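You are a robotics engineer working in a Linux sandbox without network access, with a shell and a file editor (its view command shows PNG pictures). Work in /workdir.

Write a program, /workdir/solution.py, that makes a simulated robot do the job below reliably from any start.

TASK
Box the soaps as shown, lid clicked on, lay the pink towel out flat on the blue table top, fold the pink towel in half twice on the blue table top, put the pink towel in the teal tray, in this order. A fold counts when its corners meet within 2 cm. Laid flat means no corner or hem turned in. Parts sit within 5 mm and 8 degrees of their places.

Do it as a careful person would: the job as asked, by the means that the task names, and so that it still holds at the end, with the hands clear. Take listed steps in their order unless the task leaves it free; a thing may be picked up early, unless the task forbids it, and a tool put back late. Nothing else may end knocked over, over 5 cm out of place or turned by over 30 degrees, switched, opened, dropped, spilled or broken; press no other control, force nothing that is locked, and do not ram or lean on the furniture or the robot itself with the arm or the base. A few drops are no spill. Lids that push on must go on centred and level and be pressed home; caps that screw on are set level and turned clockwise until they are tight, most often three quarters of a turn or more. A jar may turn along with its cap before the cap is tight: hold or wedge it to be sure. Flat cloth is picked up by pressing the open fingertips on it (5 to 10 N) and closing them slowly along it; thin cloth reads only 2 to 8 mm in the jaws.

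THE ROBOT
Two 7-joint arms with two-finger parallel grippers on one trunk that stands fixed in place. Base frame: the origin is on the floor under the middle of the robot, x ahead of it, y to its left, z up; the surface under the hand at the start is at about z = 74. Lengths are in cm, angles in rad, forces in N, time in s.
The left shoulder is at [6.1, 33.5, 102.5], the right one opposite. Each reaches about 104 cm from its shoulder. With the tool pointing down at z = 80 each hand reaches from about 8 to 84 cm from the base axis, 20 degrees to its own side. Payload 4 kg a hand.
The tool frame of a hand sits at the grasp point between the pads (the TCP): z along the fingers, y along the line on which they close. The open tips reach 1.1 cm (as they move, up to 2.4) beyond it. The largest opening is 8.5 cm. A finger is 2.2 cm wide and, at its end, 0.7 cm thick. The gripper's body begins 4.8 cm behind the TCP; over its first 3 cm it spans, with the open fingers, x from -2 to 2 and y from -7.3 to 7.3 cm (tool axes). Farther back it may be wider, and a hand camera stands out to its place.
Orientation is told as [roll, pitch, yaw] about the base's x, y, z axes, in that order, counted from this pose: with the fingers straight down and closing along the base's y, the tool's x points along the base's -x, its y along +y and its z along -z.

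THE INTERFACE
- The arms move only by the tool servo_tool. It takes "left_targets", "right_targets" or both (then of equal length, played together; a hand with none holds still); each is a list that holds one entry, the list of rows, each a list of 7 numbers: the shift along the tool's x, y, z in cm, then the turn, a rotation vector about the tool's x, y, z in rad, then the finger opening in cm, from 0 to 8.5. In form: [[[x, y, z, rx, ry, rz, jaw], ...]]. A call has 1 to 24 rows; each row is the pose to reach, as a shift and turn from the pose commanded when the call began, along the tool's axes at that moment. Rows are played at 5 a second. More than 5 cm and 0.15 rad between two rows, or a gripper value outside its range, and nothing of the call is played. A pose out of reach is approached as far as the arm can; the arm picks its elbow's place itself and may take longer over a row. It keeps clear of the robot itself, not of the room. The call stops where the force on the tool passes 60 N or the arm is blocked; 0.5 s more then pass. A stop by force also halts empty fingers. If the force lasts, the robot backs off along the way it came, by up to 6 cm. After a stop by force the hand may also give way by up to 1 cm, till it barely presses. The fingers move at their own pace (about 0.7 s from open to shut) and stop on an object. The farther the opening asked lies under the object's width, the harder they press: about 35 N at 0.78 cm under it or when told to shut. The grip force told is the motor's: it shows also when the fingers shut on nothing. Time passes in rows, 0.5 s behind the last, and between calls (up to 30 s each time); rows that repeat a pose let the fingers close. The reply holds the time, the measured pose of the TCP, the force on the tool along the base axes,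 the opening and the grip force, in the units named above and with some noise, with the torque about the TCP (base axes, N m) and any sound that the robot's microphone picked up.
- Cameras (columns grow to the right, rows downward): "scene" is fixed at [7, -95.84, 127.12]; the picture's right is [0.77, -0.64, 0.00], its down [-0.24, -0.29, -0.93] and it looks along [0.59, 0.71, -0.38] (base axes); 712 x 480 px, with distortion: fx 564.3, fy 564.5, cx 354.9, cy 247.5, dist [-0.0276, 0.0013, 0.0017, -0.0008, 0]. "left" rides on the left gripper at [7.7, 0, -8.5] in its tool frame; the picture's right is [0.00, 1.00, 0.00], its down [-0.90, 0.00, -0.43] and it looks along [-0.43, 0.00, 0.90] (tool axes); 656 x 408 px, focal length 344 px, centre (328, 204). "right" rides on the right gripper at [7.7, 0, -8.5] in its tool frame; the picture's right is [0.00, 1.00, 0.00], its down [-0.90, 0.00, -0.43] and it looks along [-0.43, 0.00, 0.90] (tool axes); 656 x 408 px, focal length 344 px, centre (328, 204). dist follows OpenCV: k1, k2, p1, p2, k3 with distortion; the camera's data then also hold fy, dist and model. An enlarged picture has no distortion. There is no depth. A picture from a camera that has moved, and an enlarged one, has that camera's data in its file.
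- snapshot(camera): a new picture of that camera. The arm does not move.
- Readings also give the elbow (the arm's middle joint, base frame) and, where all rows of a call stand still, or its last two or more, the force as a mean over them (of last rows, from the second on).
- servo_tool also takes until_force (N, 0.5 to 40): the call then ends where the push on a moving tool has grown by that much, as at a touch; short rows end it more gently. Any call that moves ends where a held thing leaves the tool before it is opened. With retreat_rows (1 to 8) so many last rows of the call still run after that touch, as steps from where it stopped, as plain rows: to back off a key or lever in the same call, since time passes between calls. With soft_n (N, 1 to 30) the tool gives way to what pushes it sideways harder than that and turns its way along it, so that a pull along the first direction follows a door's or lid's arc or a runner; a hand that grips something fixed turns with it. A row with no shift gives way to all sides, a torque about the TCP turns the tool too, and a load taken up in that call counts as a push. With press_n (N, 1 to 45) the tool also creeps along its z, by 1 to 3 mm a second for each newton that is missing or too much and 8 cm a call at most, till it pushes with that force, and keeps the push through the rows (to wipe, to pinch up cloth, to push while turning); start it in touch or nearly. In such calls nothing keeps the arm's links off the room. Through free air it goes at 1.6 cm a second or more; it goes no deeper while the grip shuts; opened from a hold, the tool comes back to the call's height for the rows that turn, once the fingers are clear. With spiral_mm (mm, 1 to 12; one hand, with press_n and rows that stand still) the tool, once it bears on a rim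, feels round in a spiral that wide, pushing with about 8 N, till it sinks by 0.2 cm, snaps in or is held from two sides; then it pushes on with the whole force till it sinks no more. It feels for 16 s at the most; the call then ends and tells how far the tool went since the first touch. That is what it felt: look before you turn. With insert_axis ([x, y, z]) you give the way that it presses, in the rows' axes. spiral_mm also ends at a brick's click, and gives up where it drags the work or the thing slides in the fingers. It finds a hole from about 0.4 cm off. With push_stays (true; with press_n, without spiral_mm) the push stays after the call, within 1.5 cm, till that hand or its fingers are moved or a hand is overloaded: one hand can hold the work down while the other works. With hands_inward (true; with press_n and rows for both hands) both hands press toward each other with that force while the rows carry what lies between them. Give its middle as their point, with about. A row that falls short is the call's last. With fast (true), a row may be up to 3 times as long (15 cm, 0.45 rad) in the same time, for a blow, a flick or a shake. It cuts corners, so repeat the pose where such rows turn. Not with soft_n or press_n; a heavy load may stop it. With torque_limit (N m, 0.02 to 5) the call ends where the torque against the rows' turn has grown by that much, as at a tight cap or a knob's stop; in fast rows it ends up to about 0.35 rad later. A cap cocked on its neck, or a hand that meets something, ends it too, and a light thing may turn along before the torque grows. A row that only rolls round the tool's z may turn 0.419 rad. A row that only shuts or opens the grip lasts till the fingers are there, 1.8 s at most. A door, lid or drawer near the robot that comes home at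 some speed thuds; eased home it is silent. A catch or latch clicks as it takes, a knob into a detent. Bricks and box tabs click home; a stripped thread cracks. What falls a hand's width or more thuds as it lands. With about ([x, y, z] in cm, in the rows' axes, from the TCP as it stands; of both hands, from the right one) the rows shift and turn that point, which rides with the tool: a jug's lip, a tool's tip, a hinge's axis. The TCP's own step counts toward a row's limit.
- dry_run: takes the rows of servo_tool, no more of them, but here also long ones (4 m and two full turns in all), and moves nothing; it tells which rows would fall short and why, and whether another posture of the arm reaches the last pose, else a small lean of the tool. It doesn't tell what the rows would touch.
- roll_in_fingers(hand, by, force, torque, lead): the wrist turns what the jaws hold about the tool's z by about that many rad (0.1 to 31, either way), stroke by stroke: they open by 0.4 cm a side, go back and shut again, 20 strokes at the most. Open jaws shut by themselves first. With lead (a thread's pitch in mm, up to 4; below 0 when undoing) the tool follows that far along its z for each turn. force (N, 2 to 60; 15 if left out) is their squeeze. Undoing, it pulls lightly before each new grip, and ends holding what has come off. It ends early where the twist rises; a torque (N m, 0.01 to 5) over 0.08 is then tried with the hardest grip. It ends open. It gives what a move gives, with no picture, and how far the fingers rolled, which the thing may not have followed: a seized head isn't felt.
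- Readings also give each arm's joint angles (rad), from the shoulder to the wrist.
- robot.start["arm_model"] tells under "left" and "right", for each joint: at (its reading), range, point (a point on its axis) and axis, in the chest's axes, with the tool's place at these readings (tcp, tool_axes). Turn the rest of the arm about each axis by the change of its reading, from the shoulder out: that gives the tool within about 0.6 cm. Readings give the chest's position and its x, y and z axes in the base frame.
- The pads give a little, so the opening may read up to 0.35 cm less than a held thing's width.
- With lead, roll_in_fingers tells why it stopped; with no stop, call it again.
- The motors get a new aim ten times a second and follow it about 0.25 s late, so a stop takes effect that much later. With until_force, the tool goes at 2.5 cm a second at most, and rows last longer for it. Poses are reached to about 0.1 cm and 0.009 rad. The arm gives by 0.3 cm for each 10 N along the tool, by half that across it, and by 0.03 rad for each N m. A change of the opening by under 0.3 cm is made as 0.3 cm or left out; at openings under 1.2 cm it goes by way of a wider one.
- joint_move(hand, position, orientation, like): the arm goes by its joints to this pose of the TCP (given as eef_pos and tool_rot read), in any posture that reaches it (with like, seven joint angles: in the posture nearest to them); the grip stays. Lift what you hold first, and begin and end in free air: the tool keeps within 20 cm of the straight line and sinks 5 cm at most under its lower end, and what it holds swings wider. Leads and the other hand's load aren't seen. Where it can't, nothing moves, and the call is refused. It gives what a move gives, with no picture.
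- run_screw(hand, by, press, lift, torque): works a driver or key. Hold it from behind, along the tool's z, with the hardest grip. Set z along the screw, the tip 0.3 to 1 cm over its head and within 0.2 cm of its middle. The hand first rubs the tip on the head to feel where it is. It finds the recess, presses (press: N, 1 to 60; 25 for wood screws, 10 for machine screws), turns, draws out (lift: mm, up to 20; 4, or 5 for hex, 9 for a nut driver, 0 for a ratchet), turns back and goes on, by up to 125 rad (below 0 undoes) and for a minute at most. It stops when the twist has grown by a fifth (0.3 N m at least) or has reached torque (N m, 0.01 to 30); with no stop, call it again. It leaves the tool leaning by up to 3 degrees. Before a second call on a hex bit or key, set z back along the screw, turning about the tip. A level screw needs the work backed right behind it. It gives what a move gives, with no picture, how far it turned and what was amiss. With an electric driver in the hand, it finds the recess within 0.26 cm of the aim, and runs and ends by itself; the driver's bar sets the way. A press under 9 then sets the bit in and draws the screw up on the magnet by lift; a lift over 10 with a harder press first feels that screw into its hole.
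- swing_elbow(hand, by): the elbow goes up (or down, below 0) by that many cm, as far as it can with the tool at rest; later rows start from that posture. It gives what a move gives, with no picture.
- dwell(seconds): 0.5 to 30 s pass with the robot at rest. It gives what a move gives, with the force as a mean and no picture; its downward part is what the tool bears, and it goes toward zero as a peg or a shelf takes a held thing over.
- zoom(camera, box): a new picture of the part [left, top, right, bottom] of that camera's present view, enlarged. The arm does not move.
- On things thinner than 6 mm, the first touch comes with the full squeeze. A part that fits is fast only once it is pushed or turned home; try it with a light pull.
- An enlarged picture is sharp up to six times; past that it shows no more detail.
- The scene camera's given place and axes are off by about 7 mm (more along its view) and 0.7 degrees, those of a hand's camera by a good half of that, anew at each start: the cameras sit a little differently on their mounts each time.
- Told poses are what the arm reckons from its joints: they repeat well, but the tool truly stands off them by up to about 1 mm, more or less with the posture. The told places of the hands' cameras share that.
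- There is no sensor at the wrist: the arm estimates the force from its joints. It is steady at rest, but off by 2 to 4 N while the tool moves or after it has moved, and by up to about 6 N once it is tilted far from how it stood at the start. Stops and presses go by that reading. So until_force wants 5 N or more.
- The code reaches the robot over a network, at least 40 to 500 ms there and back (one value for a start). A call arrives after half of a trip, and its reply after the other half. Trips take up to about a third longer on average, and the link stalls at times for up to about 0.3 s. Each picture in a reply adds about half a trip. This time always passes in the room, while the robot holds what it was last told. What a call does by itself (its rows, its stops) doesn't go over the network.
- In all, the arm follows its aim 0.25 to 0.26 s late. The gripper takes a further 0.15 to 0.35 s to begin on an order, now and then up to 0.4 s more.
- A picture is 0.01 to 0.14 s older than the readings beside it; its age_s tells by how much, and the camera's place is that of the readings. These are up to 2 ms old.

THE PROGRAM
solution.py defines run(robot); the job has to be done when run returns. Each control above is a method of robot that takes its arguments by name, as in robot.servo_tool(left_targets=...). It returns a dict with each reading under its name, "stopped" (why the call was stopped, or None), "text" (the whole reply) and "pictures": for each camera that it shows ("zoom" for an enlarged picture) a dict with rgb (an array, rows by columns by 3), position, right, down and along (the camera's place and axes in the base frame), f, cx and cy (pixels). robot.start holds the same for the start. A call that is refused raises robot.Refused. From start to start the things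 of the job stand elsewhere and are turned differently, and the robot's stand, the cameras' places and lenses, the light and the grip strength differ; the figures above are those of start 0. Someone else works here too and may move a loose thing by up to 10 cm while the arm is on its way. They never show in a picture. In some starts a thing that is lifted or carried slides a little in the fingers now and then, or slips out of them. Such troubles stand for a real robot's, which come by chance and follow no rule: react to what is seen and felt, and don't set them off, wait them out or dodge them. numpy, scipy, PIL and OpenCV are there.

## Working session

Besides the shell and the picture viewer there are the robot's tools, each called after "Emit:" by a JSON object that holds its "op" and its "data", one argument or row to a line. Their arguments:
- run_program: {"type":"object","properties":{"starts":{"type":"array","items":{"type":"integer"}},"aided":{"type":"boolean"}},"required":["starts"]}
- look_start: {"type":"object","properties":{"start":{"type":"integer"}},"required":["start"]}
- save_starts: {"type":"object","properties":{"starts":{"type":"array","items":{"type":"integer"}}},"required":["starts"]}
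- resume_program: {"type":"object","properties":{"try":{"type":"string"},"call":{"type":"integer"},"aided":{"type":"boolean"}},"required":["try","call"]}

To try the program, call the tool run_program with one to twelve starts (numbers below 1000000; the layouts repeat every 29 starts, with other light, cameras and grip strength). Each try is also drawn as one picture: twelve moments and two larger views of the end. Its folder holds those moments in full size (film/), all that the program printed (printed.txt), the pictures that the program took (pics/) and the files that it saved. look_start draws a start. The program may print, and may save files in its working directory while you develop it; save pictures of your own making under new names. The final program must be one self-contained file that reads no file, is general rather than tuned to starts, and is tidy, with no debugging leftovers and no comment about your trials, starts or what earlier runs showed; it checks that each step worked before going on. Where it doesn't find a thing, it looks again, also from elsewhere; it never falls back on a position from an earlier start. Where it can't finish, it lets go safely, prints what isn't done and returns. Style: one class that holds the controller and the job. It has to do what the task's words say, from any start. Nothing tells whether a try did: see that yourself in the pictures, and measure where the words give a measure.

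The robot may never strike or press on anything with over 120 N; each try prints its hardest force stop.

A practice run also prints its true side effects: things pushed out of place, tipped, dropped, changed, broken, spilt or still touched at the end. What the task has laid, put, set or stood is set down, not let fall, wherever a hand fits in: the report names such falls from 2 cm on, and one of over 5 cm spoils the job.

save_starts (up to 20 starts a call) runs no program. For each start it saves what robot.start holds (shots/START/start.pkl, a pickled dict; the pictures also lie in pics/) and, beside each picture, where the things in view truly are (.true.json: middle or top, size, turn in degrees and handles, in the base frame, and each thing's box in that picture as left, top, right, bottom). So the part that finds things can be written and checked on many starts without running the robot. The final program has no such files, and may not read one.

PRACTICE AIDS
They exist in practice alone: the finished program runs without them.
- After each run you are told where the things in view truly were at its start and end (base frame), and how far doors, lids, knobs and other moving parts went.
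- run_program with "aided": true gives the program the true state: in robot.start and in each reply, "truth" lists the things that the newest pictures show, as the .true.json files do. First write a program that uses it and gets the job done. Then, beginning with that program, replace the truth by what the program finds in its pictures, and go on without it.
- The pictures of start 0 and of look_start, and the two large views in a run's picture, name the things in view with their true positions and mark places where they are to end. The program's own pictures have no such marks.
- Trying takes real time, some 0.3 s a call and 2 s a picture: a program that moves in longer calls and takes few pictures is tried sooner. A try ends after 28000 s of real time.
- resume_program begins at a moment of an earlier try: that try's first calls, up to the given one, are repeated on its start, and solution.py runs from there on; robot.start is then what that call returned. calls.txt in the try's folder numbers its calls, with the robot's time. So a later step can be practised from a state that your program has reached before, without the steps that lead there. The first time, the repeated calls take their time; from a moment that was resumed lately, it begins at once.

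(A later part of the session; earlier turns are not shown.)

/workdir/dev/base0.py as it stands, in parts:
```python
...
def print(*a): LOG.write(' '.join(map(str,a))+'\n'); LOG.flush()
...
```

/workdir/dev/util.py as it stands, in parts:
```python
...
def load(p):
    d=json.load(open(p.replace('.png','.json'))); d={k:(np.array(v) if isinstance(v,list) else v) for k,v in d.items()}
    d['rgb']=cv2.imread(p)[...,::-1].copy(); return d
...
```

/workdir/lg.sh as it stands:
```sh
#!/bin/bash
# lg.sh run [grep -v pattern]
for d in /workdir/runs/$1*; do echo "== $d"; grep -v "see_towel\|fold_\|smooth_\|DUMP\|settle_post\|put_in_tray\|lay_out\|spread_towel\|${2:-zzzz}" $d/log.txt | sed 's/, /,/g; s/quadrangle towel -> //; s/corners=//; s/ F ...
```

Emit:
{"op": "run_program", "data": {
  "starts": [6,35,64,93],
  "aided": true
}}

```text
start 6: the program ran to its end; ended at 264 s after 119 calls; force stops 0; side effects: none; picture: runs/032_start6/film.png
truly, at the start (base frame, cm): soap dish middle [57.6, 24.2, 75.1], turned -101.0 degrees; drain grid middle [45.4, 24.2, 75.4], turned -96.0 degrees; green soap middle [41.5, 36.2, 75.2], turned 97.0 degrees; green soap middle [38.6, 26.1, 75.2], turned 96.0 degrees; soap dish lid middle [71.3, 29.7, 75.4], turned -132.0 degrees; pink towel middle [57.8, -6.4, 76.2], its own corners [[67.4, -3.8, 74.5], [61.8, -15.5, 74.3], [61.1, -20.6, 74.5], [54.7, 5.4, 76.2]], 30% lying open; blue table top top [69.2, -3.0, 74.0], turned -90.0 degrees; towel tray top [54.0, -41.7, 74.4], turned -60.0 degrees; leaflet middle [85.7, -1.6, 87.3], turned -85.0 degrees; teal tray middle [54.0, -41.7, 75.7], turned -60.0 degrees
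truly, at the end (base frame, cm): soap dish middle [57.6, 24.2, 75.1], turned -101.0 degrees; drain grid middle [45.5, 23.7, 75.4], turned -95.0 degrees; green soap middle [41.5, 36.2, 75.2], turned 97.0 degrees; green soap middle [38.6, 26.1, 75.2], turned 96.0 degrees; soap dish lid middle [71.3, 29.7, 75.4], turned -132.0 degrees; pink towel middle [45.0, -11.8, 75.4], its own corners [[33.7, -11.9, 74.2], [38.4, -22.8, 74.7], [39.6, -23.4, 74.9], [41.5, -20.0, 75.4]], 34% lying open; blue table top top [69.2, -3.0, 74.0], turned -90.0 degrees; towel tray top [54.0, -41.7, 74.4], turned -60.0 degrees; teal tray middle [54.0, -41.7, 75.7], turned -60.0 degrees

start 35: the program ran to its end; ended at 265 s after 116 calls; force stops 0; side effects: none; picture: runs/032_start35/film.png
truly, at the start (base frame, cm): soap dish middle [57.6, 24.1, 75.1], turned -101.0 degrees; drain grid middle [45.4, 24.2, 75.4], turned -96.0 degrees; green soap middle [41.5, 36.2, 75.2], turned 97.0 degrees; green soap middle [38.6, 26.1, 75.2], turned 96.0 degrees; soap dish lid middle [71.3, 29.7, 75.4], turned -132.0 degrees; pink towel middle [57.8, -6.4, 76.2], its own corners [[67.4, -3.8, 74.5], [61.8, -15.5, 74.3], [61.1, -20.6, 74.5], [54.7, 5.4, 76.2]], 30% lying open; blue table top top [69.2, -3.0, 74.0], turned -90.0 degrees; towel tray top [54.0, -41.7, 74.4], turned -60.0 degrees
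truly, at the end (base frame, cm): soap dish middle [57.6, 24.1, 75.1], turned -101.0 degrees; drain grid middle [45.4, 24.2, 75.4], turned -96.0 degrees; green soap middle [41.5, 36.2, 75.2], turned 97.0 degrees; green soap middle [38.6, 26.1, 75.2], turned 96.0 degrees; soap dish lid middle [71.3, 29.7, 75.4], turned -132.0 degrees; pink towel middle [46.3, -12.7, 75.9], its own corners [[38.8, -18.9, 74.6], [52.5, -12.5, 74.3], [41.0, -24.9, 74.3], [40.6, -21.5, 74.9]], 26% lying open; towel tray top [54.0, -41.7, 74.4], turned -60.0 degrees; teal tray middle [54.0, -41.7, 75.7], turned -60.0 degrees

start 64: the program ran to its end; ended at 764 s after 276 calls; force stops 0; side effects: none; picture: runs/032_start64/film.png
truly, at the start (base frame, cm): soap dish middle [57.6, 24.1, 75.1], turned -101.0 degrees; drain grid middle [45.4, 24.2, 75.4], turned -96.0 degrees; green soap middle [41.5, 36.2, 75.2], turned 97.0 degrees; green soap middle [38.6, 26.1, 75.2], turned 96.0 degrees; soap dish lid middle [71.3, 29.7, 75.4], turned -132.0 degrees; pink towel middle [57.8, -6.4, 76.2], its own corners [[67.4, -3.8, 74.5], [61.8, -15.5, 74.3], [61.1, -20.6, 74.5], [54.7, 5.4, 76.2]], 30% lying open; blue table top top [69.2, -3.0, 74.0], turned -90.0 degrees; towel tray top [54.0, -41.7, 74.4], turned -60.0 degrees; teal tray middle [54.0, -41.7, 75.7], turned -60.0 degrees
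truly, at the end (base frame, cm): soap dish middle [57.5, 24.2, 75.1], turned -101.0 degrees; drain grid middle [44.2, 23.2, 75.4], turned -92.0 degrees; green soap middle [41.5, 36.2, 75.2], turned 97.0 degrees; green soap middle [38.6, 26.1, 75.2], turned 96.0 degrees; soap dish lid middle [71.3, 29.7, 75.4], turned -132.0 degrees; pink towel middle [45.3, -11.3, 75.6], its own corners [[43.0, -14.9, 75.9], [41.4, -19.2, 74.3], [37.2, -16.5, 74.3], [43.4, -18.5, 75.3]], 26% lying open; blue table top top [69.2, -3.0, 74.0], turned -90.0 degrees; towel tray top [54.0, -41.7, 74.4], turned -60.0 degrees; teal tray middle [54.0, -41.7, 75.7], turned -60.0 degrees

start 93: the program ran to its end; ended at 285 s after 113 calls; force stops 0; side effects: none; picture: runs/032_start93/film.png
truly, at the start (base frame, cm): soap dish middle [57.6, 24.1, 75.1], turned -101.0 degrees; drain grid middle [45.4, 24.2, 75.4], turned -96.0 degrees; green soap middle [41.5, 36.2, 75.2], turned 97.0 degrees; green soap middle [38.6, 26.1, 75.2], turned 96.0 degrees; soap dish lid middle [71.3, 29.7, 75.4], turned -132.0 degrees; pink towel middle [57.8, -6.4, 76.2], its own corners [[67.4, -3.8, 74.5], [61.8, -15.5, 74.3], [61.1, -20.6, 74.5], [54.7, 5.4, 76.2]], 30% lying open; blue table top top [69.2, -3.0, 74.0], turned -90.0 degrees; towel tray top [54.0, -41.7, 74.4], turned -60.0 degrees
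truly, at the end (base frame, cm): soap dish middle [57.6, 24.1, 75.1], turned -101.0 degrees; drain grid middle [50.2, 26.4, 75.4], turned -96.0 degrees; green soap middle [41.5, 36.2, 75.2], turned 97.0 degrees; green soap middle [38.6, 26.1, 75.2], turned 96.0 degrees; soap dish lid middle [71.3, 29.7, 75.4], turned -132.0 degrees; pink towel middle [44.8, -11.3, 75.6], its own corners [[41.2, -21.2, 75.5], [46.1, -17.7, 74.3], [40.9, -24.1, 74.3], [41.6, -21.5, 75.0]], 26% lying open; towel tray top [54.0, -41.7, 74.4], turned -60.0 degrees; teal tray middle [54.0, -41.7, 75.7], turned -60.0 degrees
```

```bash
cd /workdir; W=150 ./lg.sh 032 "gaps="
```

```text
== /workdir/runs/032_start35
      TRUE [[67.4,-3.8,74.5],[61.8,-15.5,74.3],[61.1,-20.6,74.5],[54.7,5.4,76.2]] top 80.7 open 0.3
 #24 67s pinch  -> True l [54.0,4.1,77.3,4.3] w0.24 r [59.8,-19.4,77.4,2.3] w0.40
      TRUE [[37.2,14.2,74.3],[38.8,-23.2,74.8],[67.6,-21.5,74.3],[66.3,15.0,74.3]] top 75.1 open 0.99
      TRUE [[37.5,14.0,74.3],[38.8,-23.0,74.7],[68.4,-22.0,74.3],[67.1,15.7,74.3]] top 74.7 open 1.0
 #63 153s pinch  -> True l [65.0,14.3,77.5,4.8] w0.28 r [66.3,-20.6,77.6,1.6] w0.28
   peek pinched TRUE [[37.7,14.2,74.3],[38.9,-22.9,74.7],[66.0,-21.7,75.6],[64.6,15.5,75.5]] top 76.5 open 0.97
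   peek over TRUE [[37.5,14.1,74.3],[38.3,-22.9,74.8],[41.6,-23.5,75.8],[40.3,13.0,75.7]] top 76.6 open 0.54
   peek open TRUE [[37.9,14.4,74.3],[38.4,-22.9,74.8],[40.2,-23.3,75.0],[39.6,12.9,75.2]] top 76.2 open 0.54
      TRUE [[37.9,14.4,74.3],[38.4,-22.9,74.8],[40.2,-23.3,75.0],[39.6,12.9,75.2]] top 76.2 open 0.54
 #81 192s pinch  -> True l [45.3,12.1,77.9,3.2] w0.40 r [46.0,-38.0,99.0,3.1] w8.52
   peek pinched TRUE [[39.0,14.2,74.5],[38.4,-22.9,74.8],[40.2,-23.3,75.0],[39.7,12.2,77.3]] top 77.6 open 0.52
   peek over TRUE [[38.9,-19.1,77.4],[38.3,-23.2,74.8],[40.1,-23.7,75.0],[40.2,-19.9,77.9]] top 79.5 open 0.3
   peek open TRUE [[38.9,-19.5,75.8],[38.3,-23.2,74.8],[40.1,-23.6,75.0],[40.1,-21.0,75.5]] top 78.8 open 0.3
      TRUE [[38.9,-19.5,75.8],[38.3,-23.2,74.8],[40.1,-23.6,75.0],[40.1,-21.0,75.5]] top 78.8 open 0.3
QUARTER maxgap 4.27 rel [[0.6,3.7],[0.0,0.0],[1.8,-0.4],[1.8,2.2]]
TRANSFER (3.0,0.5,18,7.3)
#97 233s pinch  -> True l [45.8,38.0,99.0,3.1] w8.52 r [45.6,-21.1,77.0,3.1] w0.72
   peek pinched TRUE [[39.0,-19.8,76.3],[40.4,-22.7,74.6],[41.6,-22.8,75.6],[40.8,-20.8,77.0]] top 78.6 open 0.27
   peek hang TRUE [[38.9,-12.3,95.3],[51.6,-20.6,76.2],[41.3,-15.8,97.5],[41.0,-13.0,97.1]] top 97.5 open 0.11
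   peek laid TRUE [[38.7,-19.1,76.5],[52.5,-12.5,74.3],[41.3,-23.0,77.7],[40.6,-20.6,78.4]] top 79.0 open 0.24
      TRUE [[38.8,-18.9,74.6],[52.5,-12.5,74.3],[41.0,-24.9,74.3],[40.6,-21.5,74.9]] top 78.7 open 0.26
QUARTER maxgap 16.91 rel [[-13.7,-6.4],[0.0,0.0],[-11.5,-12.4],[-11.9,-9.0]]
      TRUE [[38.8,-18.9,74.6],[52.5,-12.5,74.3],[41.0,-24.9,74.3],[40.6,-21.5,74.9]] top 78.7 open 0.26
QUARTER maxgap 16.91 rel [[-13.7,-6.4],[0.0,0.0],[-11.5,-12.4],[-11.9,-9.0]]
   peek press TRUE [[38.8,-18.9,74.6],[52.5,-12.5,74.3],[41.0,-24.9,74.3],[40.6,-21.5,74.9]] top 78.7 open 0.26
   peek tugged TRUE [[38.8,-18.9,74.6],[52.5,-12.5,74.3],[41.0,-24.9,74.3],[40.6,-21.5,74.9]] top 78.7 open 0.26
END 20:54:59 265.10 584.62
== /workdir/runs/032_start6
      TRUE [[67.4,-3.8,74.5],[61.8,-15.5,74.3],[61.1,-20.6,74.5],[54.7,5.4,76.2]] top 80.7 open 0.3
 #24 79s pinch  -> True l [54.2,4.0,77.7,4.2] w0.24 r [60.0,-19.6,77.9,2.4] w0.29
      TRUE [[37.3,14.4,74.3],[38.9,-23.3,74.7],[67.3,-22.1,74.3],[66.7,14.6,74.3]] top 74.9 open 0.99
      TRUE [[37.7,14.6,74.3],[38.7,-22.7,74.7],[68.0,-21.7,74.3],[67.2,15.9,74.3]] top 74.7 open 1.0
 #65 161s pinch  -> True l [65.5,14.6,77.8,4.8] w0.24 r [66.2,-20.3,78.1,1.6] w0.36
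   peek pinched TRUE [[38.0,14.9,74.3],[38.9,-22.6,74.7],[66.1,-21.7,75.9],[65.3,15.8,75.9]] top 76.6 open 0.96
   peek over TRUE [[37.4,14.7,74.3],[38.3,-22.7,74.6],[40.8,-23.5,75.5],[40.0,13.7,76.0]] top 76.3 open 0.53
   peek open TRUE [[37.4,14.7,74.3],[38.3,-22.6,74.7],[39.4,-23.2,74.9],[38.4,13.5,75.3]] top 76.0 open 0.53
      TRUE [[37.4,14.7,74.3],[38.3,-22.6,74.7],[39.4,-23.2,74.9],[38.4,13.5,75.3]] top 76.0 open 0.53
 #83 196s pinch  -> True l [44.9,13.2,78.4,3.2] w0.40 r [46.1,-38.0,98.9,3.1] w8.52
   peek pinched TRUE [[37.9,14.8,75.1],[38.3,-22.6,74.7],[39.4,-23.2,74.9],[38.6,13.6,75.9]] top 77.5 open 0.51
   peek over TRUE [[38.5,-19.5,76.5],[38.4,-22.9,74.7],[39.4,-23.5,74.9],[39.4,-20.8,76.7]] top 79.9 open 0.28
   peek open TRUE [[38.5,-19.5,76.0],[38.4,-22.9,74.7],[39.5,-23.5,74.9],[39.2,-21.0,75.5]] top 78.8 open 0.28
      TRUE [[38.5,-19.5,76.0],[38.4,-22.9,74.7],[39.5,-23.5,74.9],[39.2,-21.0,75.5]] top 78.8 open 0.28
QUARTER maxgap 4.12 rel [[0.1,3.4],[0.0,0.0],[1.1,-0.6],[0.8,1.9]]
TRANSFER (3.5,0.3,10,7.3)
#100 234s pinch  -> True l [46.0,38.0,99.1,3.1] w8.52 r [45.6,-20.2,78.8,3.2] w0.29
   peek pinched TRUE [[38.6,-19.4,76.9],[38.4,-22.8,74.7],[39.6,-23.4,74.9],[39.6,-20.8,77.0]] top 79.0 open 0.28
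   peek hang TRUE [[34.9,-18.4,84.1],[38.4,-22.8,74.7],[39.6,-23.4,74.9],[40.1,-15.3,98.3]] top 98.6 open 0.26
   peek laid TRUE [[33.7,-11.9,74.2],[38.4,-22.8,74.8],[39.6,-23.4,74.9],[41.5,-20.0,75.3]] top 78.9 open 0.33
      TRUE [[33.7,-11.9,74.2],[38.4,-22.8,74.7],[39.6,-23.4,74.9],[41.5,-20.0,75.4]] top 79.7 open 0.34
QUARTER maxgap 12.93 rel [[0.0,0.0],[4.7,-10.9],[5.9,-11.5],[7.8,-8.1]]
      TRUE [[33.7,-11.9,74.2],[38.4,-22.8,74.7],[39.6,-23.4,74.9],[41.5,-20.0,75.4]] top 79.7 open 0.34
QUARTER maxgap 12.93 rel [[0.0,0.0],[4.7,-10.9],[5.9,-11.5],[7.8,-8.1]]
   peek press TRUE [[33.7,-11.9,74.2],[38.4,-22.8,74.7],[39.6,-23.4,74.9],[41.5,-20.0,75.4]] top 79.7 open 0.34
   peek tugged TRUE [[33.7,-11.9,74.2],[38.4,-22.8,74.7],[39.6,-23.4,74.9],[41.5,-20.0,75.4]] top 79.7 open 0.34
END 20:54:38 264.00 562.91
== /workdir/runs/032_start64
      TRUE [[67.4,-3.8,74.5],[61.8,-15.5,74.3],[61.1,-20.6,74.5],[54.7,5.4,76.2]] top 80.7 open 0.3
 #24 82s pinch  -> True l [54.0,4.0,77.5,4.3] w0.27 r [59.9,-19.6,77.5,2.4] w0.44
      TRUE [[37.1,13.7,74.3],[39.8,-23.7,74.7],[64.2,-23.1,75.7],[59.7,12.8,76.2]] top 76.5 open 0.85
 #51 146s pinch  -> True l [62.2,12.6,77.7,3.9] w0.48 r [64.6,-21.9,77.5,2.0] w0.40
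      TRUE [[40.7,18.1,74.3],[38.8,-19.2,74.7],[62.9,-19.4,76.3],[61.7,16.7,77.2]] top 77.2 open 0.86
 #76 207s pinch  -> True l [63.7,16.7,77.7,3.8] w0.48 r [64.2,-18.4,77.6,2.2] w0.36
      TRUE [[41.5,17.5,74.3],[38.9,-20.1,74.8],[61.6,-20.2,76.1],[62.4,16.2,76.5]] top 76.5 open 0.84
 #100 272s pinch  -> True l [64.0,15.3,77.3,3.8] w0.44 r [63.2,-19.5,77.5,2.2] w0.53
      TRUE [[41.1,17.1,74.3],[39.9,-20.5,74.8],[62.0,-20.6,76.7],[62.5,15.7,76.3]] top 76.7 open 0.82
 #124 330s pinch  -> True l [64.0,14.8,77.4,3.9] w0.44 r [63.5,-20.1,77.5,2.2] w0.48
      TRUE [[41.1,16.9,74.3],[40.2,-20.8,74.8],[62.8,-19.5,75.5],[62.2,16.8,76.4]] top 76.4 open 0.83
 #149 399s pinch  -> True l [64.1,15.9,77.5,3.7] w0.40 r [64.6,-18.4,77.3,2.5] w0.61
      TRUE [[40.5,17.6,74.3],[39.9,-20.1,74.8],[61.5,-20.8,74.8],[62.8,15.6,77.5]] top 77.5 open 0.85
 #173 462s pinch  -> True l [41.7,16.2,78.0,2.3] w0.32 r [41.1,-18.8,77.9,4.0] w0.40
      TRUE [[66.9,13.8,75.0],[68.4,-21.7,74.6],[40.5,-23.8,74.3],[37.9,13.7,74.3]] top 75.1 open 0.95
      TRUE [[67.6,15.1,74.8],[69.2,-22.6,74.4],[40.4,-23.6,74.3],[38.1,13.4,74.3]] top 74.8 open 0.99
 #208 558s pinch  -> True l [66.4,13.8,77.6,4.8] w0.40 r [67.6,-21.4,77.4,1.6] w0.27
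   peek pinched TRUE [[65.9,14.9,75.8],[67.2,-22.7,75.5],[40.4,-23.6,74.3],[38.1,13.4,74.3]] top 75.9 open 0.97
   peek over TRUE [[40.2,12.5,75.9],[42.7,-24.6,75.8],[39.4,-23.4,74.3],[37.8,13.3,74.3]] top 76.1 open 0.54
   peek open TRUE [[39.4,12.5,75.0],[42.3,-24.6,75.0],[39.9,-23.6,74.3],[38.1,13.4,74.3]] top 76.1 open 0.55
      TRUE [[39.4,12.5,75.0],[42.3,-24.6,75.0],[39.9,-23.6,74.3],[38.1,13.4,74.3]] top 76.1 open 0.55
 #224 610s pinch  -> True l [45.6,12.0,77.7,3.2] w0.61 r [46.0,-38.0,99.0,3.1] w8.53
   peek pinched TRUE [[39.9,12.5,77.7],[42.0,-24.0,75.0],[39.5,-23.1,74.3],[40.9,14.1,74.3]] top 77.8 open 0.52
   peek over TRUE [[41.9,-20.3,79.3],[42.1,-24.3,75.0],[39.6,-23.3,74.3],[43.5,-16.2,79.0]] top 79.4 open 0.28
   peek open TRUE [[41.5,-22.9,76.4],[42.1,-24.1,75.0],[39.6,-23.2,74.3],[42.3,-22.5,77.8]] top 78.6 open 0.29
      TRUE [[41.5,-23.1,75.6],[42.1,-24.1,75.0],[39.6,-23.2,74.3],[42.0,-23.0,76.1]] top 78.0 open 0.29
QUARTER maxgap 2.66 rel [[1.9,0.1],[2.5,-0.9],[0.0,0.0],[2.4,0.2]]
TRANSFER (3.0,0.5,18,3)
#241 655s pinch  -> True l [45.9,38.0,99.0,3.1] w8.48 r [42.6,-20.6,77.1,3.1] w0.80
   peek pinched TRUE [[41.2,-21.0,77.4],[42.0,-19.8,74.2],[39.7,-19.3,74.2],[41.4,-21.1,78.4]] top 78.4 open 0.26
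   peek hang TRUE [[41.4,-13.7,98.3],[42.1,-14.0,94.6],[34.3,-22.3,74.3],[41.6,-13.4,99.1]] top 99.1 open 0.16
   peek laid TRUE [[41.1,-21.5,79.3],[42.0,-20.0,75.9],[36.9,-19.9,74.3],[41.4,-21.7,80.3]] top 80.3 open 0.28
      TRUE [[41.7,-23.2,74.9],[41.9,-22.1,74.3],[36.9,-19.9,74.3],[41.4,-23.3,75.6]] top 78.7 open 0.28
QUARTER maxgap 5.82 rel [[-0.2,-1.1],[0.0,0.0],[-5.0,2.2],[-0.5,-1.2]]
TRANSFER (4,0.45,15,4)
#257 727s pinch  -> True l [46.1,38.0,99.0,3.1] w8.48 r [41.3,-16.6,77.3,3.1] w0.76
   peek pinched TRUE [[41.9,-18.8,74.5],[42.5,-18.7,74.2],[39.5,-17.6,74.3],[41.7,-18.3,74.9]] top 79.0 open 0.26
   peek hang TRUE [[42.8,-11.5,91.8],[41.5,-21.0,74.3],[37.4,-18.5,74.3],[42.5,-12.0,93.8]] top 99.2 open 0.19
   peek laid TRUE [[42.8,-14.2,75.3],[41.2,-18.9,74.5],[37.0,-16.1,74.3],[42.9,-17.8,75.8]] top 80.1 open 0.25
      TRUE [[42.8,-14.3,75.7],[41.2,-18.9,74.5],[37.0,-16.1,74.3],[43.1,-17.8,75.8]] top 79.6 open 0.25
QUARTER maxgap 6.33 rel [[5.8,1.8],[4.2,-2.8],[0.0,0.0],[6.1,-1.7]]
      TRUE [[42.8,-14.3,75.7],[41.2,-18.9,74.5],[37.0,-16.1,74.3],[43.1,-17.8,75.8]] top 79.6 open 0.25
QUARTER maxgap 6.33 rel [[5.8,1.8],[4.2,-2.8],[0.0,0.0],[6.1,-1.7]]
   peek press TRUE [[42.8,-14.2,75.5],[41.2,-18.9,74.3],[37.0,-16.1,74.3],[43.2,-17.8,75.2]] top 78.5 open 0.26
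   peek tugged TRUE [[43.0,-14.9,75.9],[41.4,-19.2,74.3],[37.2,-16.5,74.3],[43.4,-18.5,75.3]] top 78.8 open 0.26
END 21:18:34 762.90 2001.47
== /workdir/runs/032_start93
      TRUE [[67.4,-3.8,74.5],[61.8,-15.5,74.3],[61.1,-20.6,74.5],[54.7,5.4,76.2]] top 80.7 open 0.3
   ! #23 row 3 (right hand): the held thing left the tool; the comma
 #25 72s pinch  -> True l [54.2,4.1,77.5,4.2] w0.24 r [59.6,-19.4,77.5,2.3] w0.55
      TRUE [[37.3,15.3,74.3],[39.3,-22.4,74.8],[66.9,-21.8,74.6],[67.0,14.1,74.3]] top 76.1 open 0.96
      TRUE [[37.8,15.5,74.3],[39.1,-22.3,74.8],[67.8,-22.6,74.3],[67.8,15.2,74.3]] top 74.9 open 1.0
 #62 157s pinch  -> True l [64.7,13.8,77.6,4.7] w0.24 r [64.3,-21.2,77.6,1.6] w0.48
   peek pinched TRUE [[38.4,15.6,74.3],[39.2,-22.2,74.7],[64.2,-22.2,75.4],[64.7,14.2,77.0]] top 77.5 open 0.96
   peek over TRUE [[38.2,15.6,74.3],[38.9,-22.1,74.8],[42.9,-22.9,75.5],[41.8,13.5,77.1]] top 77.6 open 0.52
   peek open TRUE [[38.4,15.6,74.3],[38.9,-22.1,74.8],[41.9,-22.1,78.4],[40.4,13.0,76.8]] top 78.4 open 0.52
      TRUE [[38.4,15.6,74.3],[38.9,-22.1,74.8],[39.1,-22.7,75.3],[39.6,13.4,75.1]] top 76.3 open 0.52
 #78 197s pinch  -> True l [45.8,11.8,77.9,3.2] w0.67 r [46.0,-38.0,99.0,3.1] w8.52
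   peek pinched TRUE [[41.1,14.6,76.4],[38.9,-22.0,74.7],[39.1,-22.6,75.3],[39.9,11.3,78.0]] top 78.0 open 0.48
   peek over TRUE [[40.4,-17.8,78.6],[38.9,-22.3,74.6],[39.1,-22.8,75.2],[41.0,-19.4,78.7]] top 79.7 open 0.27
   peek open TRUE [[40.4,-19.3,77.6],[38.9,-22.3,74.6],[39.1,-22.8,75.2],[40.7,-20.3,77.6]] top 79.0 open 0.28
      TRUE [[40.2,-19.8,76.1],[38.9,-22.3,74.5],[39.1,-22.8,75.1],[40.4,-21.0,75.5]] top 77.5 open 0.28
QUARTER maxgap 3.20 rel [[1.3,2.5],[0.0,0.0],[0.2,-0.5],[1.5,1.3]]
TRANSFER (4,0.45,15,4)
#94 252s pinch  -> True l [45.9,38.0,99.2,3.1] w8.47 r [42.4,-19.8,77.6,3.2] w0.96
   peek pinched TRUE [[40.2,-19.4,77.4],[39.5,-20.2,75.6],[39.8,-20.7,75.8],[40.9,-19.6,77.4]] top 78.0 open 0.26
   peek hang TRUE [[40.0,-12.5,98.1],[49.3,-22.0,76.6],[39.3,-14.0,97.0],[40.7,-12.7,98.5]] top 98.5 open 0.12
   peek laid TRUE [[40.4,-19.6,78.7],[46.1,-17.7,74.2],[39.7,-20.4,76.8],[41.1,-19.9,78.7]] top 78.7 open 0.24
      TRUE [[41.2,-21.2,75.5],[46.1,-17.7,74.3],[40.9,-24.1,74.3],[41.6,-21.5,75.0]] top 77.9 open 0.26
QUARTER maxgap 8.25 rel [[-4.9,-3.5],[0.0,0.0],[-5.2,-6.4],[-4.5,-3.8]]
      TRUE [[41.2,-21.2,75.5],[46.1,-17.7,74.3],[40.9,-24.1,74.3],[41.6,-21.5,75.0]] top 77.9 open 0.26
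QUARTER maxgap 8.25 rel [[-4.9,-3.5],[0.0,0.0],[-5.2,-6.4],[-4.5,-3.8]]
   peek press TRUE [[41.2,-21.2,75.5],[46.1,-17.7,74.3],[40.9,-24.1,74.3],[41.6,-21.5,75.0]] top 77.9 open 0.26
   peek tugged TRUE [[41.2,-21.2,75.5],[46.1,-17.7,74.3],[40.9,-24.1,74.3],[41.6,-21.5,75.0]] top 77.9 open 0.26
END 20:56:12 284.70 658.59
```

```bash
cd /workdir
python3 - <<'E'
import pickle,glob,numpy as np
s=pickle.load(open(glob.glob('/workdir/shots/2/start.pkl')[0],'rb'))
m=s['arm_model']['right']; print(type(m), m if not isinstance(m,dict) else '')
if isinstance(m,dict):
    for k,v in m.items(): print(k,v)
print([ (k,v) for k,v in s['arm_model'].items() if k not in('left','right')])
E
```

```text
<class 'dict'> 
at [0.30473, 0.3913, -0.39497, 1.27531, 0.14853, 1.5022, 2.45899]
range [[-3.05433, 3.05433], [-2.19911, 2.19911], [-3.05433, 3.05433], [0.03491, 2.53073], [-3.05433, 3.05433], [-2.04204, 2.04204], [-3.05433, 3.05433]]
point [[6.0, -33.0, -12.84], [6.16, -33.51, 0.0], [14.01, -31.71, 19.45], [21.27, -28.81, 38.99], [37.01, -15.2, 37.67], [45.2, -8.52, 36.95], [45.21, -8.51, 20.21]]
axis [[0.0, 0.0, 1.0], [-0.3001, 0.9539, 0.0], [-0.3639, -0.1145, -0.9244], [-0.6162, 0.7738, 0.1468], [-0.7742, -0.6293, 0.0677], [-0.6308, 0.7759, -0.0009], [-0.0013, 0.0001, 1.0]]
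slides [False, False, False, False, False, False, False]
tcp [45.23, -8.51, 6.0]
tool_axes [[-1.0, 0.0, -0.0013], [0.0, 1.0, -0.0001], [0.0013, -0.0001, -1.0]]
[]
```

View /workdir/shots/2/pics/000_scene.png

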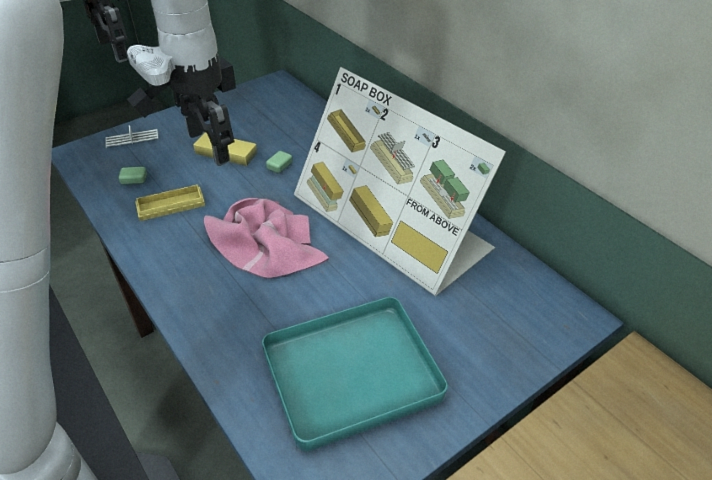

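```bash
cd /workdir; wc -l src/*.py; cat src/a_head.py src/b1_geom.py
```

```text
   26 src/a_head.py
   40 src/b1_geom.py
  103 src/b2_shapes.py
  171 src/c_motion.py
  213 src/d_vision.py
   86 src/e_survey.py
  372 src/f_soap.py
   85 src/g_towel_eye.py
  142 src/h_towel.py
   47 src/i_fold.py
 1285 total
"""Box the soaps, then spread the towel, fold it twice and put it in the tray.

Lengths are in cm, angles in rad, places in the robot's base frame. A hand's pose is
[x, y, z, yaw, lean x, lean y, jaw]: yaw is pi with the camera on the far side, and the
lean is the way the fingers point off the vertical. A thing's place is [x, y, yaw].
"""
import itertools
import math
from types import SimpleNamespace as Record

import cv2
import numpy as np
from scipy import ndimage
from scipy.optimize import least_squares
from scipy.spatial.transform import Rotation

PI = math.pi
HANDS = ("left", "right")
SIDE = {"left": 1.0, "right": -1.0}
POINTING_DOWN = np.diag([-1.0, 1.0, -1.0])
UPRIGHT = (0.0, 0.0)

TABLE = 74.0
WRIST = 31.0        # from the TCP back to the middle of the wrist
REACH = 71.5        # from the shoulder to the wrist, short of a straight elbow
OPEN = 8.5


def unit(vector):
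    vector = np.asarray(vector, float)
    return vector / max(np.linalg.norm(vector), 1e-9)


def heading(angle):
    return np.array([np.cos(angle), np.sin(angle)])


def bearing(vector):
    return np.arctan2(vector[1], vector[0])


def leftward(vector):
    return np.array([-vector[1], vector[0]])


def nearest(angle, reference, period=2 * PI):
    """The angle, changed by whole periods to lie nearest to the reference."""
    return (angle - reference + period / 2) % period - period / 2 + reference


def turn(*vector):
    return Rotation.from_rotvec(vector).as_matrix()


def tool_axes(yaw, lean=UPRIGHT):
    return turn(lean[1], -lean[0], 0) @ turn(0, 0, yaw) @ POINTING_DOWN


def yaw_and_lean(axes):
    lean = unit(axes[:2, 2]) * math.acos(min(1.0, -axes[2, 2]))
    return bearing((turn(lean[1], -lean[0], 0).T @ axes @ POINTING_DOWN)[:2, 0]), lean


def largest(mask):
    labels = ndimage.label(mask)[0]
    return labels == np.bincount(labels[mask]).argmax() if mask.any() else mask
```

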